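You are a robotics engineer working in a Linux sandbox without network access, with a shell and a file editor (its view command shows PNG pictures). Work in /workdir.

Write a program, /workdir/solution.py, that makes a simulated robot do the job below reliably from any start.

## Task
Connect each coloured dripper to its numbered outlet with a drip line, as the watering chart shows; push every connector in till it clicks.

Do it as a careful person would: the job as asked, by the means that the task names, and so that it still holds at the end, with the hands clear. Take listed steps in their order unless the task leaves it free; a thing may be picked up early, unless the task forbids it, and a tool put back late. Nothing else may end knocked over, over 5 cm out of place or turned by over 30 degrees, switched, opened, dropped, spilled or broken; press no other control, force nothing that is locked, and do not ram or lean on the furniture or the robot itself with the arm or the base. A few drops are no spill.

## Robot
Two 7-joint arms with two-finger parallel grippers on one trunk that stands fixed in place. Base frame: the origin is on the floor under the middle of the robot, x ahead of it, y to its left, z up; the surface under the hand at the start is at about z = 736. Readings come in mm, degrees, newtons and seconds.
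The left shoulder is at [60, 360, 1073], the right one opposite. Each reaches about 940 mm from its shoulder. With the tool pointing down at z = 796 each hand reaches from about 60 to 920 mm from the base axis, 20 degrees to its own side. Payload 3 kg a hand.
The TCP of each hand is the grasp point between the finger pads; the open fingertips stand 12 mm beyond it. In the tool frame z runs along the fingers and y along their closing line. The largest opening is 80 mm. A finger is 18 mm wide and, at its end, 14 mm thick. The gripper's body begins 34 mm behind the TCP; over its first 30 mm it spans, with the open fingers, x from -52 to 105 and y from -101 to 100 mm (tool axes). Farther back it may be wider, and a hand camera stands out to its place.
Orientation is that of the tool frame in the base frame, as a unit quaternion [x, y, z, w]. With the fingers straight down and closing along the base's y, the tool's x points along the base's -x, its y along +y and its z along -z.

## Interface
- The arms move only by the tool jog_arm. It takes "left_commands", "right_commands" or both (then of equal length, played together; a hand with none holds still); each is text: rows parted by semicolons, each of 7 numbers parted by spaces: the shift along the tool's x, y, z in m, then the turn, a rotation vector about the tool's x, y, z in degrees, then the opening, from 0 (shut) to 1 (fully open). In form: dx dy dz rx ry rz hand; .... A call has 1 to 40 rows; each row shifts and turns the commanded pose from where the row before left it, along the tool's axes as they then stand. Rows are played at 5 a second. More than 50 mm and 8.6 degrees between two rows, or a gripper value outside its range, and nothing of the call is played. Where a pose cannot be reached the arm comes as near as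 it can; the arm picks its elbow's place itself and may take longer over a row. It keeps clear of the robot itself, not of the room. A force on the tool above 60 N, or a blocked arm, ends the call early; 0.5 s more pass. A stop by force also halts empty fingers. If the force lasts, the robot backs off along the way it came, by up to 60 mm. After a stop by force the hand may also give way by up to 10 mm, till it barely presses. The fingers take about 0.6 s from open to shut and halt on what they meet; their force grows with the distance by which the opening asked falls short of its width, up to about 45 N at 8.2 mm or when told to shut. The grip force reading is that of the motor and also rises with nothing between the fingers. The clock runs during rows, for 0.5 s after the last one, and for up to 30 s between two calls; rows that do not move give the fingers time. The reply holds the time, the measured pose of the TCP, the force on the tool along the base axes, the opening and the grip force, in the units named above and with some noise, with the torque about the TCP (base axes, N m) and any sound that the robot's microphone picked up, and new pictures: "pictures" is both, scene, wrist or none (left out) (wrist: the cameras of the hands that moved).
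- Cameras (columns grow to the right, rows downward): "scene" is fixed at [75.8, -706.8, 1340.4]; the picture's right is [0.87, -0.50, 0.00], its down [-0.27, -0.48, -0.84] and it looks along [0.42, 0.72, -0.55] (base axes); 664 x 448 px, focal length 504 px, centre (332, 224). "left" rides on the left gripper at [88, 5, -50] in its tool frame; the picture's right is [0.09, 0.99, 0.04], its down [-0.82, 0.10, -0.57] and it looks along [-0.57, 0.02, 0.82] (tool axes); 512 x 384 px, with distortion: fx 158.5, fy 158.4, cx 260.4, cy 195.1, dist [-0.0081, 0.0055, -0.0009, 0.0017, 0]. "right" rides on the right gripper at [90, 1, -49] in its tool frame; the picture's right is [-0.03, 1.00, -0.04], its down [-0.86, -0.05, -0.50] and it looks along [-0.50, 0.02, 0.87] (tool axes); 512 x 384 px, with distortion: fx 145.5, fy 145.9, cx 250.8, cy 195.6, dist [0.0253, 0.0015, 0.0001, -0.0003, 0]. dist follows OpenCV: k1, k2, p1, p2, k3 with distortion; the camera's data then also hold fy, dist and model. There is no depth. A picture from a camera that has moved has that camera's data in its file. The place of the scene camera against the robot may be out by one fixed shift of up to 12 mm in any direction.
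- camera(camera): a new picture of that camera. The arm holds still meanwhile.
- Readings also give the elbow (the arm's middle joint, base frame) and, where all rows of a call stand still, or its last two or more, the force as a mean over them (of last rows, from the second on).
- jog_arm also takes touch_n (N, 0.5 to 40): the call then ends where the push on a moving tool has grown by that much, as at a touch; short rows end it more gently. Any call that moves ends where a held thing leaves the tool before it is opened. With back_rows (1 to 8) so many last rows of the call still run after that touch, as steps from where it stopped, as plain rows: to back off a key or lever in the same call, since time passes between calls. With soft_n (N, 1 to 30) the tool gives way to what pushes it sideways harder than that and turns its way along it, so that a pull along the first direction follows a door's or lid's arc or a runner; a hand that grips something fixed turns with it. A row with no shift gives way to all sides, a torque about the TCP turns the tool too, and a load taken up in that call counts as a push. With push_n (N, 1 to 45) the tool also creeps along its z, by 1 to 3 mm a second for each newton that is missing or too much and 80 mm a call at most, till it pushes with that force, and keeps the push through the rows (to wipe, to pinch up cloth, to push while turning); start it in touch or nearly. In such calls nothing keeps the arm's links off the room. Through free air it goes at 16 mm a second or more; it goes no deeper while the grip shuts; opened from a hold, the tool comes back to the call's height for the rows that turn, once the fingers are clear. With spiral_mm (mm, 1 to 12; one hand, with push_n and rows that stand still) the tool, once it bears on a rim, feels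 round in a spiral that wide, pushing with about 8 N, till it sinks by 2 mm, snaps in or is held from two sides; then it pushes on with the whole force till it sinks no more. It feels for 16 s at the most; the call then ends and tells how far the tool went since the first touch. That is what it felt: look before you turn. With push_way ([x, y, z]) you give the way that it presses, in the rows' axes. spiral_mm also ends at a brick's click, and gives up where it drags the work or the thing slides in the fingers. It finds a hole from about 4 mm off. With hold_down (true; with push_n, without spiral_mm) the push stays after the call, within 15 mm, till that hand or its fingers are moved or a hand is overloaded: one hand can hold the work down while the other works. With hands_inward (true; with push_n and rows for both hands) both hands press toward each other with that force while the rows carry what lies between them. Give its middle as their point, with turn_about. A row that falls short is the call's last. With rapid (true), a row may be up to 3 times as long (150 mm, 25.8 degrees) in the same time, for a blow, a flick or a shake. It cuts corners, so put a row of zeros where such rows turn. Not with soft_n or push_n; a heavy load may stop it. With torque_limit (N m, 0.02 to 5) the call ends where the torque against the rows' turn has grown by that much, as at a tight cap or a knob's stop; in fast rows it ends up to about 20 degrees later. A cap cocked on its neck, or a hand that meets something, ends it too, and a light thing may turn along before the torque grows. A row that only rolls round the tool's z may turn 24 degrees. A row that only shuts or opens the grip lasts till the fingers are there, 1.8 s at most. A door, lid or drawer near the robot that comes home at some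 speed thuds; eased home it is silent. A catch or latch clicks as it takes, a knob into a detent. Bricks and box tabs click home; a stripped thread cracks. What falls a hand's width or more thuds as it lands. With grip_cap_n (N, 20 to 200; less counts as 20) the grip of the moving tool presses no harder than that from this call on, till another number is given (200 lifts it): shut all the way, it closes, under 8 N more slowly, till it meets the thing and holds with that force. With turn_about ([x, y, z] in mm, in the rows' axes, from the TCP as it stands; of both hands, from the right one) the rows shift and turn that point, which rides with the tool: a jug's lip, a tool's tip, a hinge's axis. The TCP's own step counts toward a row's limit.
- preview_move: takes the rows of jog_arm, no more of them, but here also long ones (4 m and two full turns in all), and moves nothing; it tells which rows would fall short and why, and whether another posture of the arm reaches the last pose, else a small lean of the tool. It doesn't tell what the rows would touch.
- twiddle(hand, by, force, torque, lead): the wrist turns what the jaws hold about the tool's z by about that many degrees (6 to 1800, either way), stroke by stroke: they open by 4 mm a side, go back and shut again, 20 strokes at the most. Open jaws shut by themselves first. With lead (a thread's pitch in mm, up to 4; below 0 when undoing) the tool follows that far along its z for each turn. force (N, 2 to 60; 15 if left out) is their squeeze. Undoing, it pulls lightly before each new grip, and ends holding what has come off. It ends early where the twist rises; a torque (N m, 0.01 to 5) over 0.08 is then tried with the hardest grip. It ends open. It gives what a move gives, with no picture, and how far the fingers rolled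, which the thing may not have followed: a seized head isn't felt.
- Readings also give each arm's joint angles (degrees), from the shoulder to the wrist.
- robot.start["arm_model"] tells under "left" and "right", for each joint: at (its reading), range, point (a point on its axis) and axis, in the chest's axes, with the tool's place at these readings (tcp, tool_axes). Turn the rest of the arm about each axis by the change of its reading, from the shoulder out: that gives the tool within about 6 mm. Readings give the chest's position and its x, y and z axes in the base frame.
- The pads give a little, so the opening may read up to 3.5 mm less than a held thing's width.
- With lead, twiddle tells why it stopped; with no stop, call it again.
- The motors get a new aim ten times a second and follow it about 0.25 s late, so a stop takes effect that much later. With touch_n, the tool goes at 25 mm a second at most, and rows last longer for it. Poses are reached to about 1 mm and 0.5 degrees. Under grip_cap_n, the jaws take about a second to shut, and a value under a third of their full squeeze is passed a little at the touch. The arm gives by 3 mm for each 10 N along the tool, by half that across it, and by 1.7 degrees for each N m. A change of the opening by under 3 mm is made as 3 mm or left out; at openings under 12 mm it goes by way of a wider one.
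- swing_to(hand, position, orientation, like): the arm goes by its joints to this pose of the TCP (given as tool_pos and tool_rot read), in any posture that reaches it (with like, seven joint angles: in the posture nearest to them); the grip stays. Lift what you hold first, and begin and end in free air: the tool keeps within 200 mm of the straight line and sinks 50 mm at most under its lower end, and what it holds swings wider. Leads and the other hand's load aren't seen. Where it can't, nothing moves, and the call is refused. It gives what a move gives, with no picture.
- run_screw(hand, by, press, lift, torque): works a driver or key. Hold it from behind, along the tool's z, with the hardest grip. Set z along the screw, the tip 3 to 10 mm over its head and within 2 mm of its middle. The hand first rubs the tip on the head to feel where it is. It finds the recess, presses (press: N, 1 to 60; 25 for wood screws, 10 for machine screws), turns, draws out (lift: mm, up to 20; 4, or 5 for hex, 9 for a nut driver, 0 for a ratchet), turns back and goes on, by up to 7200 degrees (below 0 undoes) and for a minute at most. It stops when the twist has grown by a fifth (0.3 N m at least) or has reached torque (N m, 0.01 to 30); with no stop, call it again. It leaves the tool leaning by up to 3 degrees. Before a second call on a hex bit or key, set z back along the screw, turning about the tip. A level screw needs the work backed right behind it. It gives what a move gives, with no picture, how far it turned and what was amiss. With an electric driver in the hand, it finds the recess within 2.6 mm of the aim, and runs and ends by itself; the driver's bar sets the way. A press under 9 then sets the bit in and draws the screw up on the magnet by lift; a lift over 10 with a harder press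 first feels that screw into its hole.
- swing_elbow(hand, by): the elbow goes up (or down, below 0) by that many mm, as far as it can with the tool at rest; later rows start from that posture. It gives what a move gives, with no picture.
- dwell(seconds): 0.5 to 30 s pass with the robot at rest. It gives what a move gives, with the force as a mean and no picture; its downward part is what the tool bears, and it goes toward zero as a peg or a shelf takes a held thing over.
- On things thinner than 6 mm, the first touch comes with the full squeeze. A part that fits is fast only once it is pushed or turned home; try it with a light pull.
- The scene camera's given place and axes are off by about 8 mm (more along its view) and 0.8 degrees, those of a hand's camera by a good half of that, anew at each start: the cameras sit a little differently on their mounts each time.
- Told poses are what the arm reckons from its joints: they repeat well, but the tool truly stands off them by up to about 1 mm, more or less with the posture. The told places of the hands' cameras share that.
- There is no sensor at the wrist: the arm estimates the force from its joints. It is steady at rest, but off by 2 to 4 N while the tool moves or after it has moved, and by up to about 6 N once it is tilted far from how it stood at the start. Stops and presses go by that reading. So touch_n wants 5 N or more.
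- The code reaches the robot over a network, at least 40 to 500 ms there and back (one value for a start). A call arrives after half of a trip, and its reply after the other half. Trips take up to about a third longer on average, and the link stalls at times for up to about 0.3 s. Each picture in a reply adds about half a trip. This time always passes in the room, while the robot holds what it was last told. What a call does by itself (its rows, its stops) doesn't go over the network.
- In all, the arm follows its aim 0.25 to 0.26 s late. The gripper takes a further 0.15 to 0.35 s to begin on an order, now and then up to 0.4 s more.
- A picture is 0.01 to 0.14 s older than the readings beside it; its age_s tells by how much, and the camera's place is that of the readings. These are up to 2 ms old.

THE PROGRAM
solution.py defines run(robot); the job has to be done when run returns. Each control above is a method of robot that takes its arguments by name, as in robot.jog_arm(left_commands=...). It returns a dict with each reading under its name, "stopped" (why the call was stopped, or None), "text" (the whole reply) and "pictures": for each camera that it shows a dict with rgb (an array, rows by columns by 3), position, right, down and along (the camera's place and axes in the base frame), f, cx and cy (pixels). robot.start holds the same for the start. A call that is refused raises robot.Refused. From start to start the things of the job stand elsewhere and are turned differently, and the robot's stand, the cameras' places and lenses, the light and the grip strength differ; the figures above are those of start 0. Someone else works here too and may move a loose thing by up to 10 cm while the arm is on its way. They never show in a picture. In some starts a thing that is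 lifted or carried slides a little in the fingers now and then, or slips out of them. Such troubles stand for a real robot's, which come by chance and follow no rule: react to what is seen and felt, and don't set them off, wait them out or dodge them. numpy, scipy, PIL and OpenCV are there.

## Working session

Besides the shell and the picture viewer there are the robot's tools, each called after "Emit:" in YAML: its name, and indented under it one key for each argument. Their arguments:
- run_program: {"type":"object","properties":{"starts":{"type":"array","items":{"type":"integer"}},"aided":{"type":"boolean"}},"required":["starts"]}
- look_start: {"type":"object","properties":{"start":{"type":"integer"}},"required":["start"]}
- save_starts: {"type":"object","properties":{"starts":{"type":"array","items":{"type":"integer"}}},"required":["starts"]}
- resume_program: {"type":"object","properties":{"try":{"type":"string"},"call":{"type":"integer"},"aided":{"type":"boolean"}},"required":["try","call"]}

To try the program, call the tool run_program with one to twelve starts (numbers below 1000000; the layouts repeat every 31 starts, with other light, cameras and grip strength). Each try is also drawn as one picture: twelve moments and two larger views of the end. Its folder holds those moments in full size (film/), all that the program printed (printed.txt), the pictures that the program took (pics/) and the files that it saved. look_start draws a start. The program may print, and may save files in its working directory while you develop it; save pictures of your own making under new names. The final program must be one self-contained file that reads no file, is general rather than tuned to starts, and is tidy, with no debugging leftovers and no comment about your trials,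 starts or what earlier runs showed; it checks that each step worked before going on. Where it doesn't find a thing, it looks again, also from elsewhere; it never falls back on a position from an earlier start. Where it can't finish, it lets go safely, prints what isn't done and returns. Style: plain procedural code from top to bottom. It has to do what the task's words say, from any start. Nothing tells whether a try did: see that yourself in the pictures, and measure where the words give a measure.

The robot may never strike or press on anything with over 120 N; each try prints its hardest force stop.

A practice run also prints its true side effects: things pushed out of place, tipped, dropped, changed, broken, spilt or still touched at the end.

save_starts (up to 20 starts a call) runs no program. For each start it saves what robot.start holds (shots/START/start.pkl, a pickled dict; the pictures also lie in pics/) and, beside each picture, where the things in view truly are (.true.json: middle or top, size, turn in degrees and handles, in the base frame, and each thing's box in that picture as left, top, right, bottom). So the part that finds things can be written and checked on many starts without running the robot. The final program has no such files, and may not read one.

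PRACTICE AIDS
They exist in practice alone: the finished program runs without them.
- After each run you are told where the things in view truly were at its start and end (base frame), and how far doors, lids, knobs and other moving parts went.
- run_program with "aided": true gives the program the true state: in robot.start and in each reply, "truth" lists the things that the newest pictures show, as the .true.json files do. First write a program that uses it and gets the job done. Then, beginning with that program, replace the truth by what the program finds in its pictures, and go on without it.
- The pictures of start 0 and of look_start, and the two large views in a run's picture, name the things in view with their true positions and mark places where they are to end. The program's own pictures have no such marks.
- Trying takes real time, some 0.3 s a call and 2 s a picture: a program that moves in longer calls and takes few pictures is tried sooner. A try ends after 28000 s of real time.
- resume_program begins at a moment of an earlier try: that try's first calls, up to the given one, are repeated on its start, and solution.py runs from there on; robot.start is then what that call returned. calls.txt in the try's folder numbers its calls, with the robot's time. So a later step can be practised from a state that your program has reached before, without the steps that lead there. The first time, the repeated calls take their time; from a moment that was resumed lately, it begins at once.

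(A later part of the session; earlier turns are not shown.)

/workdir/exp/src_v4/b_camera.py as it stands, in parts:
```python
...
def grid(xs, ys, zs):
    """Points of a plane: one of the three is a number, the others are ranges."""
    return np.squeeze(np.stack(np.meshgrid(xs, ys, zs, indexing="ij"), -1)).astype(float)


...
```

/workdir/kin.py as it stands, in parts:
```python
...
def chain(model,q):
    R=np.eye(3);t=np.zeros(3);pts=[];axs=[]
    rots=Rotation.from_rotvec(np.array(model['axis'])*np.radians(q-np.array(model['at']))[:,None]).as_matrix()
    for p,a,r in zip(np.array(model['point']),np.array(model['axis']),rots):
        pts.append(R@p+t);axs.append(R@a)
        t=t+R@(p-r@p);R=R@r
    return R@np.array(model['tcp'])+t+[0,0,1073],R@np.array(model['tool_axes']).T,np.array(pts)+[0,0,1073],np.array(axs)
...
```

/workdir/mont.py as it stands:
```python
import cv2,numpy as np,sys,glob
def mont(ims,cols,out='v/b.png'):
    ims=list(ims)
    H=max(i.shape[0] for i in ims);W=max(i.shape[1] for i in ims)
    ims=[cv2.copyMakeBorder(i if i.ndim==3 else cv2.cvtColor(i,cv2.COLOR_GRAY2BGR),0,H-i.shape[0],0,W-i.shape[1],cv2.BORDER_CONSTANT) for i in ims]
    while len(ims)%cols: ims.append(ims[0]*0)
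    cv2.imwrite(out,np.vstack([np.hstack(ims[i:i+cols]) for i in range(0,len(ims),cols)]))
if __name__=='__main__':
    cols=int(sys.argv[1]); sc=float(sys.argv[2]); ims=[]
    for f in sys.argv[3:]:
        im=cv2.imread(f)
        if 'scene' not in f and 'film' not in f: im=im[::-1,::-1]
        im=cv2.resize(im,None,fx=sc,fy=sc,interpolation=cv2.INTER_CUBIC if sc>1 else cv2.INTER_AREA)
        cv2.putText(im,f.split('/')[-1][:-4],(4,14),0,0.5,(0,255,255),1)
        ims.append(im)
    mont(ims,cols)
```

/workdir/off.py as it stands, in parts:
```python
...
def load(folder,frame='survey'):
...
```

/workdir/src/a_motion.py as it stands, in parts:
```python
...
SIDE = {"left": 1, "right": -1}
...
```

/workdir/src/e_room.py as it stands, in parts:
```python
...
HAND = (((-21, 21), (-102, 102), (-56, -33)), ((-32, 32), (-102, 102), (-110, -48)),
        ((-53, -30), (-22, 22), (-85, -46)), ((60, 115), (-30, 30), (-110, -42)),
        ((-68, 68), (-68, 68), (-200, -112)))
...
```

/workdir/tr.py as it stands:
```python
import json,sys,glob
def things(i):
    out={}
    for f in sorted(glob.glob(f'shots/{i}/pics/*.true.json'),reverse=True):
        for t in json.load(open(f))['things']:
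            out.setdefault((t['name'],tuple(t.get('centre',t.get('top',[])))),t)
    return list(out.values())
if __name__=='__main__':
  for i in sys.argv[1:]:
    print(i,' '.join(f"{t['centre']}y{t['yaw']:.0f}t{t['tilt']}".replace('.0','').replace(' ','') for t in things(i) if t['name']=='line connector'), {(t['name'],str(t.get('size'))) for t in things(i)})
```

```bash
cd /workdir && ls runs | tr '\n' ' '; echo; du -sh runs; df -h /workdir | tail -1; grep -c unwound runs/02[1-4]*/trace.txt | tr '\n' ' '; grep -h "hardest press\|leant" runs/02[1-4]*/trace.txt | cut -c1-200
```

```text
004_start20 005_start0 006_start0 007_start0 008_start0 008_start62 009_start13 009_start19 009_start20 009_start4 009_start5 009_start5000 009_start8 009_start9 010_start19 010_start20 010_start8 011_start20 011_start8 012_start0 012_start20 012_start5 013_start0 013_start5 013_start8 013_start9 014_start0 014_start13 014_start19 014_start20 014_start5 014_start9 015_start36 015_start39 015_start43 015_start44 015_start47 016_start0 016_start19 016_start44 016_start47 017_start19 017_start44 018_start39 018_start43 018_start56 018_start91 019_start33 019_start34 019_start35 019_start42 019_start52 019_start53 020_start34 021_start32 021_start37 021_start38 021_start40 021_start41 021_start65 022_start122 022_start31 022_start45 022_start46 022_start48 022_start49 022_start50 022_start75 023_start51 023_start54 023_start55 023_start57 023_start58 023_start59 023_start61 024_start122 024_start51 024_start82 024_start91 025_start82 
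6.1G	runs
/dev/vda        252G  7.8G   74G  10% /
runs/021_start32/trace.txt:4 runs/021_start37/trace.txt:0 runs/021_start38/trace.txt:5 runs/021_start40/trace.txt:0 runs/021_start41/trace.txt:1 runs/021_start65/trace.txt:5 runs/022_start122/trace.txt:2 runs/022_start31/trace.txt:2 runs/022_start45/trace.txt:2 runs/022_start46/trace.txt:2 runs/022_start48/trace.txt:3 runs/022_start49/trace.txt:2 runs/022_start50/trace.txt:2 runs/022_start75/trace.txt:1 runs/023_start51/trace.txt:4 runs/023_start54/trace.txt:3 runs/023_start55/trace.txt:3 runs/023_start57/trace.txt:2 runs/023_start58/trace.txt:4 runs/023_start59/trace.txt:0 runs/023_start61/trace.txt:2 runs/024_start122/trace.txt:2 runs/024_start51/trace.txt:4 runs/024_start82/trace.txt:9 runs/024_start91/trace.txt:4 #478 t1014.0    .. (park unwind) (the left upper arm leant on something, up to 47 N stopped in row 3 (left hand): the arm was blocked (upper arm on something outside); the commanded po)
#479 t1019.5    .. (park unwind) (the left upper arm leant on something, up to 8 N)
#627 t1321.8    .. (park unwind) (the left upper arm leant on something, up to 47 N hardest press of base, trunk or arm so far: 41 N)
#629 t1323.8    .. (park unwind) (hardest press of base, trunk or arm so far: 41 N)
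#630 t1329.6    .. (park unwind) (hardest press of base, trunk or arm so far: 41 N)
#632 t1331.8    .. (connect_once park) (hardest press of base, trunk or arm so far: 41 N)
#634 t1334.1    .. (connect_once park) (hardest press of base, trunk or arm so far: 41 N)
#636 t1335.9    .. (connect_once park) (hardest press of base, trunk or arm so far: 41 N)
#637 t1343.3    .. (insert carry) (hardest press of base, trunk or arm so far: 41 N)
#639 t1345.3    .. (insert carry) (hardest press of base, trunk or arm so far: 41 N)
#640 t1346.9    .. (insert carry) (hardest press of base, trunk or arm so far: 41 N)
#641 t1351.2    .. (insert push) (the right tool went since the first touch: [8.6, -0.1, -0.1] heard: snap hardest press of base, trunk or arm so far: 41 N stopped in row 14 (right hand): it sank and 
#642 t1352.6    .. (let_go set_fingers) (hardest press of base, trunk or arm so far: 41 N)
#643 t1354.7    .. (insert let_go) (hardest press of base, trunk or arm so far: 41 N)
#644 t1356.3    .. (gap_at look_down) (hardest press of base, trunk or arm so far: 41 N)
#645 t1357.9    .. (park withdraw) (hardest press of base, trunk or arm so far: 41 N)
#646 t1359.2    .. (park withdraw) (hardest press of base, trunk or arm so far: 41 N)
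#648 t1363.6    .. (connect_once park) (hardest press of base, trunk or arm so far: 41 N)
#650 t1367.6    .. (park unwind) (hardest press of base, trunk or arm so far: 41 N)
#651 t1373.1    .. (park unwind) (hardest press of base, trunk or arm so far: 41 N)
#652 t1375.8    .. (connect_once park) (hardest press of base, trunk or arm so far: 41 N)
#653 t1377.6    .. (survey look_down) (hardest press of base, trunk or arm so far: 41 N)
#654 t1379.2    .. (survey look_down) (hardest press of base, trunk or arm so far: 41 N)
#655 t1380.7    .. (survey look_down) (hardest press of base, trunk or arm so far: 41 N)
#656 t1382.2    .. (survey look_down) (hardest press of base, trunk or arm so far: 41 N)
#657 t1383.8    .. (survey look_down) (hardest press of base, trunk or arm so far: 41 N)
#658 t1390.9    .. (rake touch_down) (hardest press of base, trunk or arm so far: 41 N)
#659 t1393.5    .. (rake touch_down) (hardest press of base, trunk or arm so far: 41 N stopped in row 10 (right hand): the force on the tool passed its limit at 64 N (the readings are fro)
#660 t1395.4    .. (take rake) (hardest press of base, trunk or arm so far: 41 N stopped in row 6 (right hand): the force on the tool changed by as much as was asked; the commanded )
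#661 t1396.7    .. (take rake) (hardest press of base, trunk or arm so far: 41 N)
#662 t1398.2    .. (rake withdraw) (hardest press of base, trunk or arm so far: 41 N)
#663 t1399.7    .. (rake withdraw) (hardest press of base, trunk or arm so far: 41 N)
#665 t1403.1    .. (survey look_down) (hardest press of base, trunk or arm so far: 41 N)
#666 t1404.6    .. (survey look_down) (hardest press of base, trunk or arm so far: 41 N)
#667 t1406.2    .. (survey look_down) (hardest press of base, trunk or arm so far: 41 N)
#668 t1407.7    .. (survey look_down) (hardest press of base, trunk or arm so far: 41 N)
#669 t1409.2    .. (survey look_down) (hardest press of base, trunk or arm so far: 41 N)
#670 t1414.7    .. (nudge touch_down) (hardest press of base, trunk or arm so far: 41 N)
#671 t1417.4    .. (nudge touch_down) (hardest press of base, trunk or arm so far: 41 N)
#672 t1419.6    .. (nudge touch_down) (hardest press of base, trunk or arm so far: 41 N)
#673 t1423.1    .. (take nudge) (hardest press of base, trunk or arm so far: 41 N)
#674 t1424.8    .. (nudge withdraw) (hardest press of base, trunk or arm so far: 41 N)
#675 t1426.5    .. (nudge withdraw) (hardest press of base, trunk or arm so far: 41 N)
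#677 t1429.8    .. (survey look_down) (hardest press of base, trunk or arm so far: 41 N)
#678 t1431.4    .. (survey look_down) (hardest press of base, trunk or arm so far: 41 N)
#679 t1432.9    .. (survey look_down) (hardest press of base, trunk or arm so far: 41 N)
#680 t1434.5    .. (survey look_down) (hardest press of base, trunk or arm so far: 41 N)
#681 t1436.0    .. (survey look_down) (hardest press of base, trunk or arm so far: 41 N)
#682 t1440.5    .. (grasp look_down) (hardest press of base, trunk or arm so far: 41 N)
#683 t1441.8    .. (grasp look_down) (hardest press of base, trunk or arm so far: 41 N)
#684 t1448.1    .. (take grasp) (hardest press of base, trunk or arm so far: 41 N)
#685 t1451.7    .. (take grasp) (hardest press of base, trunk or arm so far: 41 N)
#686 t1453.4    .. (take grasp) (hardest press of base, trunk or arm so far: 41 N)
#687 t1455.3    .. (take grasp) (hardest press of base, trunk or arm so far: 41 N)
#688 t1457.1    .. (grasp set_fingers) (hardest press of base, trunk or arm so far: 41 N)
#689 t1459.8    .. (grasp carry) (hardest press of base, trunk or arm so far: 41 N)
#690 t1462.6    .. (take carry) (hardest press of base, trunk or arm so far: 41 N)
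#692 t1473.0    .. (lift_clear carry) (hardest press of base, trunk or arm so far: 41 N)
#694 t1483.3    .. (lift_clear carry) (hardest press of base, trunk or arm so far: 41 N)
#696 t1493.5    .. (lift_clear carry) (hardest press of base, trunk or arm so far: 41 N)
#698 t1505.8    .. (lay_out carry) (hardest press of base, trunk or arm so far: 41 N)
#700 t1512.1    .. (plug_in_alone lay_out) (hardest press of base, trunk or arm so far: 41 N)
#702 t1519.3    .. (plug_in_alone lay_out) (hardest press of base, trunk or arm so far: 41 N)
#704 t1526.6    .. (plug_in_alone lay_out) (hardest press of base, trunk or arm so far: 41 N)
#706 t1534.1    .. (insert carry) (hardest press of base, trunk or arm so far: 41 N)
#708 t1536.1    .. (insert carry) (hardest press of base, trunk or arm so far: 41 N)
#709 t1537.7    .. (insert carry) (hardest press of base, trunk or arm so far: 41 N)
#710 t1542.8    .. (insert push) (the right tool went since the first touch: [8.6, -0.2, 0.6] heard: snap hardest press of base, trunk or arm so far: 41 N stopped in row 14 (right hand): it sank and b
#711 t1544.7    .. (let_go set_fingers) (hardest press of base, trunk or arm so far: 41 N)
#712 t1546.9    .. (insert let_go) (hardest press of base, trunk or arm so far: 41 N)
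#713 t1548.6    .. (gap_at look_down) (hardest press of base, trunk or arm so far: 41 N)
#714 t1550.1    .. (plug_in_alone withdraw) (hardest press of base, trunk or arm so far: 41 N)
#715 t1551.3    .. (plug_in_alone withdraw) (hardest press of base, trunk or arm so far: 41 N)
#717 t1555.2    .. (survey look_down) (hardest press of base, trunk or arm so far: 41 N)
#718 t1556.7    .. (survey look_down) (hardest press of base, trunk or arm so far: 41 N)
#719 t1559.2    .. (grasp look_down) (hardest press of base, trunk or arm so far: 41 N)
#720 t1560.6    .. (grasp look_down) (hardest press of base, trunk or arm so far: 41 N)
#721 t1566.7    .. (take grasp) (hardest press of base, trunk or arm so far: 41 N)
#722 t1572.2    .. (take grasp) (hardest press of base, trunk or arm so far: 41 N)
#723 t1574.0    .. (take grasp) (hardest press of base, trunk or arm so far: 41 N stopped in row 5 (right hand): the force on the tool changed by as much as was asked; the commanded )
#724 t1575.7    .. (park withdraw) (hardest press of base, trunk or arm so far: 41 N)
#725 t1578.9    .. (park withdraw) (hardest press of base, trunk or arm so far: 41 N)
#727 t1582.2    .. (lay_down park) (hardest press of base, trunk or arm so far: 41 N)
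#729 t1585.9    .. (park unwind) (hardest press of base, trunk or arm so far: 41 N)
#730 t1591.4    .. (park unwind) (hardest press of base, trunk or arm so far: 41 N)
#731 t1594.0    .. (lay_down park) (hardest press of base, trunk or arm so far: 41 N)
#732 t1595.9    .. (survey look_down) (hardest press of base, trunk or arm so far: 41 N)
#733 t1597.4    .. (survey look_down) (hardest press of base, trunk or arm so far: 41 N)
#734 t1600.9    .. (nudge touch_down) (hardest press of base, trunk or arm so far: 41 N)
#735 t1603.7    .. (nudge touch_down) (hardest press of base, trunk or arm so far: 41 N)
#736 t1606.0    .. (nudge touch_down) (hardest press of base, trunk or arm so far: 41 N)
#737 t1609.7    .. (take nudge) (hardest press of base, trunk or arm so far: 41 N)
#738 t1613.0    .. (nudge withdraw) (hardest press of base, trunk or arm so far: 41 N)
#739 t1614.6    .. (nudge withdraw) (hardest press of base, trunk or arm so far: 41 N)
#741 t1616.6    .. (survey look_down) (right hand OOR: row 1 (row 1: joint 5, 6 at its end (1 is at the shoulder); short by 20.0 mm and 7.0 hardest press of base, trunk or arm so far: 41 N)
#742 t1617.6    .. (look_down unwind) (right hand OOR: row 1 (row 1: joint 5, 6 at its end (1 is at the shoulder); short by 33.0 mm and 0.0 hardest press of base, trunk or arm so far: 41 N)
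#743 t1622.7    .. (look_down unwind) (hardest press of base, trunk or arm so far: 41 N)
#744 t1624.7    .. (survey look_down) (hardest press of base, trunk or arm so far: 41 N)
#745 t1626.4    .. (survey look_down) (hardest press of base, trunk or arm so far: 41 N)
#746 t1630.3    .. (nudge touch_down) (right hand OOR: row 4 (row 4: joint 4 at its end (1 is at the shoulder); short by 7.0 mm and 2.0 deg hardest press of base, trunk or arm so far: 41 N)
#747 t1631.8    .. (touch_down withdraw) (hardest press of base, trunk or arm so far: 41 N)
#748 t1633.4    .. (touch_down withdraw) (hardest press of base, trunk or arm so far: 41 N)
#750 t1637.6    .. (park withdraw) (hardest press of base, trunk or arm so far: 41 N)
#751 t1638.7    .. (park withdraw) (hardest press of base, trunk or arm so far: 41 N)
#753 t1641.7    .. (lay_down park) (hardest press of base, trunk or arm so far: 41 N)
#755 t1644.7    .. (survey look_down) (hardest press of base, trunk or arm so far: 41 N)
#756 t1646.2    .. (survey look_down) (hardest press of base, trunk or arm so far: 41 N)
#757 t1651.2    .. (nudge touch_down) (right hand OOR: row 4 (row 4: joint 4 at its end (1 is at the shoulder); short by 6.0 mm and 1.0 deg hardest press of base, trunk or arm so far: 41 N)
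#758 t1652.7    .. (touch_down withdraw) (hardest press of base, trunk or arm so far: 41 N)
#759 t1653.7    .. (touch_down withdraw) (hardest press of base, trunk or arm so far: 41 N)
```

```bash
cd /workdir && cat > uw.py <<'EOF'
import pickle,sys,glob,numpy as np
np.set_printoptions(precision=0,suppress=True,linewidth=200)
out=[]
for run in sorted(glob.glob('runs/02[0-4]*')):
    try: L=pickle.load(open(run+'/log.pkl','rb'))
    except Exception as e: continue
    m=[r[1] for k,r in L if k=='mark'][-1]; R=[r for k,r in L if k=='reply']
    st=R[0]
    for n,r in enumerate(R):
        if r['call'][0]=='swing_to':
            h=r['call'][1]['hand']
            k=n-1
            while 'unwind' in R[k]['who']: k-=1
            while h+'_joint angles' not in R[k]: k-=1
            b=lambda p:(np.array(p)-m['origin'])@m['axes']
            ey=max(b(R[j][h+'_elbow'])[1] for j in range(k,n+1) if h+'_elbow' in R[j])
            out.append(dict(run=run,h=h,q0=np.array(R[k][h+'_joint angles']),q1=np.array(R[n-1][h+'_joint angles']),q2=np.array(r[h+'_joint angles']),origin=m['origin'],axes=m['axes'],model=st['arm_model'][h],like=st[h+'_joint angles'],who=r['who'][-3:]))
            print(run[5:],h[0],r['who'][-2],'from',out[-1]['q0'],b(R[k][h+'_tool_pos']),'via',out[-1]['q1'],b(R[n-1][h+'_tool_pos']),'to',out[-1]['q2'],'elb y',round(ey))
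pickle.dump(out,open('uw.pkl','wb'))
EOF
python3 uw.py
```

```text
Traceback (most recent call last):
  File "/workdir/uw.py", line 7, in <module>
    m=[r[1] for k,r in L if k=='mark'][-1]; R=[r for k,r in L if k=='reply']
      ~~~~~~~~~~~~~~~~~~~~~~~~~~~~~~~~^^^^
IndexError: list index out of range
```

```bash
cd /workdir && sed -i "s/runs\/02\[0-4\]\*/runs\/02[1-4]*/" uw.py && python3 uw.py | sed 's/  */ /g' | cut -c1-190
```

```text
021_start32 l park from [-150. 10. 148. 153. -9. 35. 8.] [-90. 389. 190.] via [-146. 29. 160. 140. -10. 68. 23.] [-110. 299. 380.] to [ 11. -27. 1. 140. 0. 67. 14.] elb y 529
021_start32 r park from [ 95. -13. -121. 134. -18. 40. -16.] [ -88. -561. 189.] via [ 122. 40. -127. 134. 32. 76. -25.] [-109. -300. 380.] to [ 4. -22. 1. 136. 0. 66. 2.] elb y -140
021_start32 l park from [-134. 12. 131. 153. -16. 36. 13.] [-90. 389. 191.] via [-148. 29. 162. 140. -9. 68. 22.] [-111. 300. 380.] to [ 10. -27. 1. 140. 1. 67. 14.] elb y 510
021_start32 r park from [ 98. -12. -124. 135. -16. 40. -17.] [ -90. -559. 188.] via [ 124. 39. -128. 134. 31. 75. -24.] [-109. -299. 380.] to [ 4. -22. 1. 136. 1. 66. 2.] elb y -147
021_start38 l park from [ 124. 9. -134. 151. 11. 36. -14.] [-90. 390. 189.] via [ 132. 38. -139. 139. 25. 73. -16.] [-111. 300. 380.] to [ 1. -28. 0. 140. 0. 67. 6.] elb y 349
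021_start38 l park from [-128. 14. 114. 151. -22. 37. 10.] [-89. 389. 190.] via [-150. 31. 154. 140. -14. 69. 18.] [-110. 301. 380.] to [ 0. -27. 1. 140. 0. 67. 6.] elb y 481
021_start38 r park from [ 114. -10. -131. 134. -12. 40. -12.] [ -90. -559. 191.] via [ 134. 28. -127. 129. 24. 70. -10.] [-110. -299. 380.] to [ 9. -16. 4. 130. 2. 66. 8.] elb y -251
021_start38 l park from [-132. 13. 118. 151. -19. 37. 7.] [-91. 390. 190.] via [-145. 32. 151. 140. -16. 69. 20.] [-110. 300. 380.] to [ 1. -28. 1. 140. 0. 67. 6.] elb y 461
021_start38 r park from [ 106. -13. -123. 134. -17. 40. -9.] [ -90. -558. 190.] via [ 127. 33. -123. 128. 28. 73. -14.] [-110. -300. 381.] to [ 10. -16. 4. 130. 1. 66. 8.] elb y -225
021_start41 l park from [ 122. 15. -138. 153. 16. 39. -21.] [-90. 389. 190.] via [ 129. 41. -143. 140. 24. 76. -18.] [-111. 301. 380.] to [ -8. -32. 3. 141. 2. 71. 2.] elb y 321
021_start65 l park from [-112. -27. 100. 150. -121. -32. 119.] [-115. 386. 120.] via [-111. -27. 99. 150. -121. -33. 119.] [-116. 385. 122.] to [ 15. -39. 1. 147. 1. 71. 17.] elb y 438
021_start65 r park from [-142. 14. 108. 147. -21. 39. -18.] [ -90. -559. 190.] via [-131. 49. 144. 146. -27. 78. 28.] [-111. -300. 380.] to [ -1. -38. 4. 147. 3. 71. 0.] elb y -307
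021_start65 r park from [-142. 14. 108. 147. -22. 39. -18.] [ -90. -560. 191.] via [-130. 49. 144. 146. -27. 79. 29.] [-110. -299. 381.] to [ -0. -38. 4. 147. 2. 71. 0.] elb y -307
021_start65 l park from [-155. 22. 153. 164. -16. 37. 14.] [-91. 390. 190.] via [-139. 41. 159. 147. -14. 73. 31.] [-110. 299. 380.] to [ 14. -39. 1. 147. 1. 71. 16.] elb y 569
021_start65 r park from [-147. 11. 113. 148. -17. 38. -21.] [ -90. -560. 190.] via [-131. 48. 144. 146. -27. 78. 28.] [-110. -300. 380.] to [ -1. -38. 4. 147. 3. 71. 0.] elb y -307
022_start122 r park from [-160. 20. 121. 153. -26. 41. -5.] [ -90. -559. 191.] via [-132. 45. 144. 143. -25. 77. 38.] [-110. -300. 380.] to [ 1. -35. 2. 144. 1. 71. 14.] elb y -416
022_start122 r park from [-155. 23. 116. 152. -31. 43. -2.] [ -90. -559. 191.] via [-130. 45. 143. 143. -26. 78. 40.] [-111. -298. 379.] to [ 1. -35. 2. 144. 1. 71. 14.] elb y -415
022_start31 r park from [ 90. -14. -118. 134. -18. 41. -15.] [ -90. -560. 190.] via [ 118. 41. -126. 133. 33. 77. -25.] [-111. -300. 379.] to [ 0. -22. 3. 135. 1. 67. 2.] elb y -138
022_start31 r park from [ 103. -10. -131. 134. -12. 40. -19.] [ -90. -560. 189.] via [ 125. 35. -130. 133. 27. 74. -20.] [-109. -299. 379.] to [ 0. -22. 3. 135. 1. 67. 2.] elb y -172
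022_start45 r park from [ 84. -12. -112. 136. -17. 40. -6.] [ -90. -560. 190.] via [ 112. 36. -120. 127. 32. 76. -13.] [-110. -299. 380.] to [ 5. -16. -2. 129. -0. 67. 13.] elb y -233
022_start45 r park from [ 98. -8. -127. 136. -10. 39. -12.] [ -88. -559. 190.] via [ 120. 30. -125. 128. 26. 72. -8.] [-110. -300. 380.] to [ 5. -16. -2. 130. -0. 67. 13.] elb y -267
022_start46 l park from [ 125. 10. -135. 152. 12. 36. -19.] [-90. 391. 189.] via [ 132. 40. -139. 140. 26. 74. -20.] [-110. 300. 380.] to [ 3. -29. -1. 141. -1. 68. 4.] elb y 328
022_start46 r park from [ 67. -6. -86. 143. -10. 38. -13.] [ -89. -560. 190.] via [ 54. -28. -34. 136. -17. 69. 28.] [-111. -298. 380.] to [ 17. -23. -1. 136. -0. 67. 14.] elb y -413
022_start48 r park from [-139. 7. 104. 143. -11. 39. -20.] [ -90. -559. 188.] via [-132. 40. 141. 139. -25. 76. 29.] [-110. -299. 380.] to [ 4. -30. -3. 140. -2. 70. 8.] elb y -363
022_start48 r park from [-134. 12. 99. 143. -18. 41. -14.] [ -89. -559. 191.] via [-131. 40. 140. 138. -25. 76. 29.] [-110. -299. 380.] to [ 4. -30. -3. 140. -2. 70. 8.] elb y -363
022_start48 r park from [-149. 4. 115. 143. -7. 39. -23.] [ -88. -559. 190.] via [-131. 40. 140. 138. -25. 76. 29.] [-110. -300. 380.] to [ 4. -30. -3. 140. -2. 70. 8.] elb y -364
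022_start49 r park from [ 51. -8. -90. 144. -13. 37. -21.] [ -91. -561. 190.] via [ 31. -37. -30. 143. -18. 71. 20.] [-112. -301. 380.] to [ -4. -31. 0. 143. 0. 68. 3.] elb y -327
022_start49 r park from [ 93. -0. -131. 143. -0. 36. -30.] [ -90. -561. 189.] via [ 126. 44. -138. 142. 28. 75. -22.] [-109. -299. 380.] to [ -4. -31. 1. 143. 0. 68. 3.] elb y -159
022_start50 l park from [ 136. 22. -148. 164. 19. 37. -19.] [-90. 390. 190.] via [ 134. 52. -144. 148. 28. 79. -17.] [-110. 299. 380.] to [ -7. -41. 5. 149. 3. 72. 7.] elb y 361
022_start50 l park from [-134. -35. 119. 140. -109. -33. 118.] [-52. 295. 81.] via [-132. -35. 117. 140. -110. -33. 119.] [-56. 295. 88.] to [ -7. -41. 5. 149. 4. 72. 7.] elb y 360
022_start75 r park from [-151. -16. 132. 127. 18. 44. -40.] [ -91. -560. 192.] via [-126. 22. 141. 129. -15. 68. 12.] [-109. -299. 380.] to [ 6. -17. 4. 130. 1. 66. -1.] elb y -296
023_start51 r park from [-154. 9. 115. 147. -13. 37. -28.] [ -91. -561. 190.] via [-134. 54. 143. 148. -30. 81. 27.] [-111. -301. 380.] to [ -4. -42. 2. 150. 1. 72. -3.] elb y -273
023_start51 r park from [ 37. -14. -76. 147. -21. 39. -23.] [ -89. -561. 190.] via [ 27. -46. -23. 149. -17. 75. 14.] [-110. -300. 379.] to [ -4. -42. 2. 150. 1. 72. -4.] elb y -273
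023_start51 l park from [-150. 23. 152. 165. -17. 37. 19.] [-90. 389. 190.] via [-136. 40. 162. 147. -12. 72. 34.] [-110. 300. 380.] to [ 22. -38. -0. 148. 0. 71. 22.] elb y 573
023_start51 l park from [-140. 25. 141. 164. -25. 39. 25.] [-90. 390. 190.] via [-134. 41. 160. 147. -14. 72. 35.] [-110. 300. 380.] to [ 22. -38. 0. 147. -0. 71. 22.] elb y 581
023_start54 l park from [-154. 14. 155. 157. -10. 36. 14.] [-90. 390. 190.] via [-135. 33. 154. 141. -14. 70. 32.] [-109. 301. 380.] to [ 15. -30. 0. 142. 0. 68. 20.] elb y 559
023_start54 r park from [ 109. -11. -137. 133. -11. 40. -24.] [ -90. -562. 189.] via [ 129. 36. -134. 136. 26. 73. -24.] [-110. -299. 380.] to [ 1. -24. 1. 137. 0. 68. -2.] elb y -139
023_start54 r park from [-153. -13. 126. 132. 16. 41. -44.] [ -90. -562. 190.] via [-130. 32. 139. 135. -21. 72. 16.] [-109. -300. 381.] to [ 1. -24. 2. 137. 0. 67. -2.] elb y -280
023_start55 r park from [-158. 15. 121. 150. -20. 40. -14.] [ -89. -559. 190.] via [-132. 46. 144. 143. -26. 78. 34.] [-110. -299. 379.] to [ 1. -36. 1. 144. 1. 72. 8.] elb y -370
023_start55 r park from [-154. 17. 116. 149. -23. 41. -11.] [ -90. -560. 190.] via [-132. 47. 144. 143. -26. 79. 34.] [-111. -299. 380.] to [ 2. -36. 1. 144. 1. 72. 8.] elb y -373
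023_start55 r park from [-153. 17. 116. 149. -24. 41. -11.] [ -89. -560. 191.] via [-131. 47. 143. 143. -27. 79. 34.] [-110. -299. 381.] to [ 1. -36. 1. 144. 1. 72. 8.] elb y -372
023_start57 l park from [ 139. 23. -139. 160. 23. 40. -21.] [-90. 390. 190.] via [ 137. 54. -139. 144. 32. 83. -20.] [-110. 300. 380.] to [ 14. -38. -2. 146. -1. 72. 12.] elb y 396
023_start57 r park from [-159. 17. 126. 152. -22. 40. -14.] [ -90. -560. 191.] via [-129. 49. 147. 146. -25. 79. 33.] [-110. -299. 380.] to [ 6. -40. 2. 147. 2. 73. 8.] elb y -367
023_start58 r park from [-128. 12. 85. 142. -20. 38. -20.] [ -90. -560. 190.] via [-136. 48. 138. 144. -31. 78. 27.] [-111. -299. 380.] to [ -9. -34. 0. 145. 0. 69. -1.] elb y -288
023_start58 r park from [-124. 6. 81. 142. -10. 37. -28.] [ -91. -561. 190.] via [-70. -54. 47. 142. 37. 82. -35.] [-109. -299. 381.] to [ -9. -34. 0. 145. 0. 69. -2.] elb y -66
023_start58 r park from [-125. 8. 82. 142. -12. 37. -26.] [ -91. -561. 190.] via [-137. 47. 138. 143. -30. 78. 26.] [-109. -300. 380.] to [ -9. -34. 0. 145. 0. 69. -1.] elb y -288
023_start58 r park from [ 43. 26. -61. 138. -138. -33. 118.] [-120. -301. 125.] via [ 43. 25. -62. 138. -138. -33. 119.] [-122. -302. 127.] to [ -9. -34. 0. 145. 0. 69. -1.] elb y -206
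023_start61 l park from [ 133. 25. -141. 164. 25. 38. -24.] [-89. 389. 190.] via [ 133. 57. -142. 149. 32. 83. -22.] [-111. 300. 380.] to [ 2. -43. 1. 151. 1. 72. 8.] elb y 371
023_start61 r park from [-118. 3. 99. 144. -5. 37. -21.] [ -90. -559. 191.] via [-122. 34. 144. 138. -20. 71. 27.] [-110. -299. 379.] to [ 15. -27. 1. 140. 0. 67. 9.] elb y -375
024_start122 r park from [-159. 20. 120. 152. -26. 41. -5.] [ -89. -560. 190.] via [-132. 45. 144. 143. -25. 77. 38.] [-111. -300. 380.] to [ 1. -35. 2. 144. 1. 71. 14.] elb y -416
024_start122 r park from [-160. 19. 122. 153. -25. 40. -6.] [ -90. -561. 189.] via [-132. 45. 144. 143. -25. 77. 38.] [-110. -300. 380.] to [ 1. -35. 2. 144. 1. 71. 14.] elb y -416
024_start51 r park from [-163. 7. 125. 147. -9. 37. -31.] [ -89. -559. 190.] via [-132. 55. 142. 148. -31. 82. 28.] [-110. -299. 380.] to [ -0. -42. -1. 150. -1. 72. -1.] elb y -287
024_start51 l park from [-147. 23. 149. 165. -19. 37. 21.] [-90. 390. 190.] via [-131. 41. 158. 147. -15. 73. 37.] [-109. 298. 380.] to [ 22. -38. -0. 147. 0. 71. 22.] elb y 584
024_start51 r park from [-164. 7. 126. 148. -10. 37. -30.] [ -90. -559. 191.] via [-132. 55. 142. 148. -31. 82. 28.] [-110. -299. 381.] to [ 1. -42. -2. 150. -1. 72. -1.] elb y -290
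024_start51 r park from [ 103. 6. -140. 148. 6. 36. -42.] [ -91. -560. 191.] via [ 131. 55. -143. 148. 30. 81. -31.] [-111. -299. 380.] to [ 0. -42. -1. 150. -1. 72. -1.] elb y -88
024_start82 r park from [-145. 12. 106. 146. -18. 38. -25.] [ -90. -562. 190.] via [-133. 54. 143. 148. -30. 81. 27.] [-111. -300. 380.] to [ -2. -42. 0. 150. 0. 72. -2.] elb y -280
024_start82 r look_down from [ 150. 6. -162. 174. -58. -6. 46.] [-124. -272. 114.] via [ 150. 6. -162. 174. -58. -6. 46.] [-124. -272. 114.] to [ -2. -42. 0. 150. 0. 72. -2.] elb y -281
024_start82 l park from [-160. 21. 164. 165. -10. 36. 14.] [-90. 390. 191.] via [-136. 40. 162. 147. -12. 72. 34.] [-110. 301. 379.] to [ 22. -38. 0. 147. 0. 71. 22.] elb y 573
024_start82 r park from [ 104. 5. -141. 147. 5. 37. -42.] [ -92. -562. 189.] via [ 131. 54. -143. 148. 30. 81. -31.] [-111. -300. 379.] to [ -2. -41. 0. 149. 0. 72. -2.] elb y -89
024_start82 l park from [-146. 24. 148. 164. -20. 38. 22.] [-90. 390. 190.] via [-127. 43. 152. 149. -20. 72. 40.] [-108. 310. 361.] to [ 22. -38. 0. 147. -0. 71. 23.] elb y 589
024_start82 l park from [-156. 22. 159. 165. -13. 37. 16.] [-90. 390. 191.] via [-131. 41. 157. 147. -16. 73. 37.] [-110. 299. 380.] to [ 22. -38. 0. 147. 0. 71. 23.] elb y 589
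024_start82 r park from [-148. 11. 109. 147. -17. 38. -26.] [ -90. -561. 190.] via [-132. 55. 142. 148. -31. 82. 28.] [-111. -300. 380.] to [ -2. -41. 0. 149. 0. 72. -3.] elb y -280
024_start82 r park from [ 105. 5. -142. 147. 5. 37. -42.] [ -90. -562. 190.] via [ 131. 54. -143. 148. 30. 81. -31.] [-110. -298. 379.] to [ -2. -42. 0. 150. 0. 72. -2.] elb y -89
024_start82 r look_down from [ -34. 17. 32. 134. 164. -33. -170.] [ -99. -331. 129.] via [ -34. 16. 32. 134. 164. -33. -170.] [-101. -331. 132.] to [ -2. -42. 0. 150. 0. 72. -3.] elb y -280
024_start91 r park from [-160. 19. 122. 153. -26. 40. -5.] [ -89. -560. 189.] via [-132. 45. 144. 143. -25. 77. 38.] [-111. -300. 380.] to [ 1. -35. 2. 144. 1. 71. 14.] elb y -416
024_start91 r park from [-160. 20. 121. 153. -27. 41. -5.] [ -90. -560. 191.] via [-132. 45. 144. 143. -26. 77. 39.] [-110. -299. 380.] to [ 1. -35. 2. 144. 1. 71. 14.] elb y -415
024_start91 r park from [-159. 20. 121. 153. -27. 41. -4.] [ -90. -560. 190.] via [-131. 45. 144. 143. -25. 77. 39.] [-110. -299. 381.] to [ 1. -35. 2. 144. 1. 71. 14.] elb y -416
024_start91 r park from [-158. 20. 120. 153. -27. 41. -4.] [ -89. -559. 190.] via [-131. 45. 144. 143. -26. 78. 39.] [-109. -298. 380.] to [ 1. -35. 2. 144. 1. 71. 14.] elb y -416
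```

```bash
cd /workdir && cat off.py | head -30; cat > uw2.py <<'EOF'
from kin import *
np.set_printoptions(precision=0,suppress=True,linewidth=200)
U=pickle.load(open('uw.pkl','rb'))
pts=np.concatenate([grid(*(np.linspace(a, b, (b - a) // 11 + 2) for a, b in box)).reshape(-1, 3) for box in HAND+(((-9,9),(-55,55),(-30,12)),)])
for u in U:
    if abs(u['q1'][4])<50: continue
    print(u['run'],u['h'],'sh',(np.array([60,360*SIDE[u['h']],1073])-u['origin'])@u['axes'])
    for s in np.linspace(0,1,7):
        q=u['q1']+s*(u['q2']-u['q1'])
        p,R,P,_=chain(u['model'],q)
        b=lambda p:(p-u['origin'])@u['axes']
        H=b(p+pts@R.T)
        print('   ',q,b(p),'z',R[:,2]@u['axes']*10,'hand lo',H.min(0),'hi',H.max(0),'elb',b(P[3]))
EOF
python3 uw2.py; python3 - <<'EOF'
import json,glob
T=json.load(open('/workdir/shots/0/pics/'+[f for f in __import__('os').listdir('/workdir/shots/0/pics') if 'scene' in f and 'true' in f][0]))
T=T if isinstance(T,list) else T.get('things',T)
for t in T:
    if 'line' not in t['name']: print({k:v for k,v in t.items() if k in('name','centre','top','size')})
EOF
```

```text
import pickle,glob,sys,os
import numpy as np, cv2
from types import SimpleNamespace
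np.set_printoptions(precision=1,suppress=True,linewidth=200)
SRC=[f for f in sorted(glob.glob('src/[a-y]_*.py'))]
for f in SRC: exec(compile(open(f).read(),f,'exec'),globals())
def trace(*a): print(*a)
def mark(*a): pass
from mont import mont
def load(folder,frame='survey'):
    log=pickle.load(open(folder+'/log.pkl','rb'))
    marks={}
    for k,r in log:
        if k=='mark': marks[r[0]]=r[1]
    job=SimpleNamespace(**marks[frame])
    groups={};cur=[];truth={}
    n=-1
    for k,r in log:
        if k=='mark': groups.setdefault(r[0],[]).extend(cur);cur=[];continue
        n+=1
        if 'left_tool_pos' in r: job.reading=r
        for c,p in r['pictures'].items():
            if c=='scene': continue
            v=new_view(job,c,dict(p,rgb=cv2.imdecode(p['rgb'],1))); v.call=n; v.truth=r.get('truth'); v.reading=job.reading; cur.append(v)
    groups['end']=cur
    return job,groups,log
def bgr(x): return (np.clip(x,0,1)*255).astype(np.uint8)[...,::-1].copy()
def load9(s):
    job,g,log=load(f'runs/009_start{s}')
    holes=holes_in_row(job,g['ports'])
runs/021_start65 left sh [-440.  403.  334.]
    [-111.  -27.   99.  150. -121.  -33.  119.] [-115.  385.  122.] z [  1.   0. -10.] hand lo [-243.  283.  109.] hi [-61. 487. 329.] elb [-312.  284.  610.]
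    [ -90.  -29.   83.  149. -101.  -15.  102.] [ -9. 387. 175.] z [ 5.  2. -8.] hand lo [-166.  259.  146.] hi [ 15. 481. 393.] elb [-362.  257.  616.]
    [-69. -31.  66. 149. -80.   2.  85.] [ 55. 387. 272.] z [ 7.  4. -6.] hand lo [-139.  229.  209.] hi [ 78. 468. 469.] elb [-421.  250.  622.]
    [-48. -33.  50. 149. -60.  19.  68.] [ 61. 390. 364.] z [ 7.  6. -5.] hand lo [-139.  213.  288.] hi [ 93. 457. 547.] elb [-481.  267.  628.]
    [-27. -35.  34. 148. -40.  36.  51.] [ 25. 390. 409.] z [ 5.  6. -6.] hand lo [-159.  216.  347.] hi [ 65. 454. 607.] elb [-532.  308.  633.]
    [ -6. -37.  17. 148. -20.  54.  34.] [-33. 364. 402.] z [ 3.  4. -9.] hand lo [-181.  215.  371.] hi [ 12. 448. 623.] elb [-563.  368.  635.]
    [ 15. -39.   1. 147.   1.  71.  17.] [-110.  300.  380.] z [  0.  -0. -10.] hand lo [-225.  198.  368.] hi [-42. 402. 580.] elb [-568.  438.  633.]
runs/022_start50 left sh [-439.  358.  338.]
    [-132.  -35.  117.  140. -110.  -33.  119.] [-56. 295.  88.] z [  1.  -0. -10.] hand lo [-186.  193.   74.] hi [ -4. 399. 296.] elb [-268.  215.  577.]
    [-111.  -36.   99.  142.  -91.  -16.  101.] [ 42. 313. 155.] z [ 5.  2. -8.] hand lo [-119.  183.  124.] hi [ 64. 405. 372.] elb [-325.  181.  588.]
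    [-90. -37.  80. 143. -72.   2.  82.] [ 94. 328. 271.] z [ 7.  5. -6.] hand lo [-101.  159.  205.] hi [118. 404. 463.] elb [-392.  169.  600.]
    [-70. -38.  61. 145. -53.  19.  63.] [ 84. 347. 380.] z [ 6.  6. -4.] hand lo [-114.  157.  301.] hi [117. 407. 555.] elb [-462.  182.  612.]
    [-49. -39.  43. 146. -34.  37.  44.] [ 31. 365. 431.] z [ 5.  7. -6.] hand lo [-147.  182.  365.] hi [ 76. 420. 623.] elb [-524.  221.  622.]
    [-28. -40.  24. 148. -15.  54.  25.] [-35. 356. 416.] z [ 3.  4. -8.] hand lo [-181.  197.  382.] hi [ 14. 435. 636.] elb [-568.  284.  629.]
    [ -7. -41.   5. 149.   4.  72.   7.] [-110.  300.  380.] z [  0.   0. -10.] hand lo [-225.  197.  368.] hi [-42. 402. 580.] elb [-584.  360.  630.]
runs/023_start58 right sh [-477. -292.  341.]
    [  43.   25.  -62.  138. -138.  -33.  119.] [-122. -301.  127.] z [  1.  -0. -10.] hand lo [-247. -407.  112.] hi [ -44. -191.  333.] elb [-313. -206.  610.]
    [  34.   16.  -52.  139. -115.  -16.   99.] [ -25. -270.  149.] z [ 4. -0. -9.] hand lo [-182. -377.  129.] hi [   8. -163.  366.] elb [-335. -251.  632.]
    [ 26.   6. -41. 140. -92.   1.  79.] [  43. -287.  209.] z [ 6. -1. -8.] hand lo [-130. -385.  174.] hi [  61. -166.  423.] elb [-370. -287.  650.]
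    [ 17.  -4. -31. 141. -69.  18.  59.] [  59. -329.  273.] z [ 5. -3. -8.] hand lo [-113. -416.  235.] hi [  82. -196.  487.] elb [-417. -311.  662.]
    [  8. -14. -20. 143. -46.  35.  39.] [  26. -359.  321.] z [ 4. -4. -9.] hand lo [-125. -443.  290.] hi [  62. -218.  541.] elb [-472. -321.  667.]
    [ -0. -24. -10. 144. -23.  52.  19.] [ -38. -351.  354.] z [  2.  -2. -10.] hand lo [-172. -443.  328.] hi [  21. -222.  573.] elb [-530. -313.  663.]
    [ -9. -34.   0. 145.   0.  69.  -1.] [-110. -299.  380.] z [  0.  -0. -10.] hand lo [-225. -401.  368.] hi [ -42. -197.  580.] elb [-586. -289.  649.]
runs/024_start82 right sh [-440. -287.  336.]
    [ 150.    6. -162.  174.  -58.   -6.   46.] [-125. -272.  114.] z [  3.  -0. -10.] hand lo [-264. -374.  100.] hi [ -85. -169.  325.] elb [-388. -289.  658.]
    [ 125.   -2. -135.  170.  -48.    7.   38.] [-134. -293.   75.] z [  0.  -1. -10.] hand lo [-255. -392.   59.] hi [ -71. -182.  283.] elb [-353. -312.  650.]
    [ 100.  -10. -108.  166.  -39.   20.   30.] [-131. -287.   72.] z [ -1.  -0. -10.] hand lo [-242. -388.   57.] hi [ -43. -180.  280.] elb [-350. -354.  643.]
    [ 74. -18. -81. 162. -29.  33.  22.] [-108. -276.  113.] z [ -1.   1. -10.] hand lo [-217. -385.   97.] hi [ -11. -176.  324.] elb [-386. -391.  641.]
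    [ 49. -26. -54. 158. -19.  46.  14.] [ -83. -283.  196.] z [ -1.   1. -10.] hand lo [-194. -398.  176.] hi [   7. -185.  408.] elb [-453. -402.  642.]
    [ 24. -34. -27. 154. -10.  59.   6.] [ -82. -299.  297.] z [ -0.   1. -10.] hand lo [-196. -413.  279.] hi [  -8. -202.  505.] elb [-531. -366.  640.]
    [ -2. -42.   0. 150.   0.  72.  -2.] [-110. -300.  380.] z [ -0.  -0. -10.] hand lo [-226. -402.  368.] hi [ -42. -197.  580.] elb [-588. -281.  627.]
runs/024_start82 right sh [-440. -287.  336.]
    [ -34.   16.   32.  134.  164.  -33. -170.] [-101. -331.  132.] z [ -0.   0. -10.] hand lo [-216. -433.  120.] hi [ -32. -229.  333.] elb [-288. -340.  620.]
    [ -29.    7.   27.  137.  137.  -15. -142.] [  -8. -397.  178.] z [ 4. -2. -9.] hand lo [-160. -493.  156.] hi [  22. -279.  396.] elb [-327. -309.  641.]
    [ -23.   -3.   21.  139.  110.    2. -114.] [  70. -389.  263.] z [ 7. -0. -7.] hand lo [-120. -492.  212.] hi [  87. -284.  457.] elb [-373. -284.  656.]
    [-18. -13.  16. 142.  82.  20. -87.] [  93. -329.  338.] z [ 7.  3. -7.] hand lo [-110. -458.  276.] hi [ 122. -237.  527.] elb [-425. -268.  662.]
    [-13. -22.  11. 145.  55.  37. -59.] [  55. -268.  375.] z [ 5.  4. -8.] hand lo [-125. -422.  329.] hi [  92. -187.  584.] elb [-480. -262.  659.]
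    [ -7. -32.   6. 147.  28.  54. -31.] [ -22. -254.  380.] z [ 2.  3. -9.] hand lo [-164. -394.  352.] hi [  33. -166.  601.] elb [-535. -266.  648.]
    [ -2. -42.   0. 150.   0.  72.  -3.] [-110. -300.  379.] z [  0.   0. -10.] hand lo [-225. -402.  367.] hi [ -42. -198.  580.] elb [-588. -280.  627.]
{'name': 'potted aster', 'centre': [710.0, 249.0, 824.0], 'size': [92.0, 90.0, 176.0]}
```

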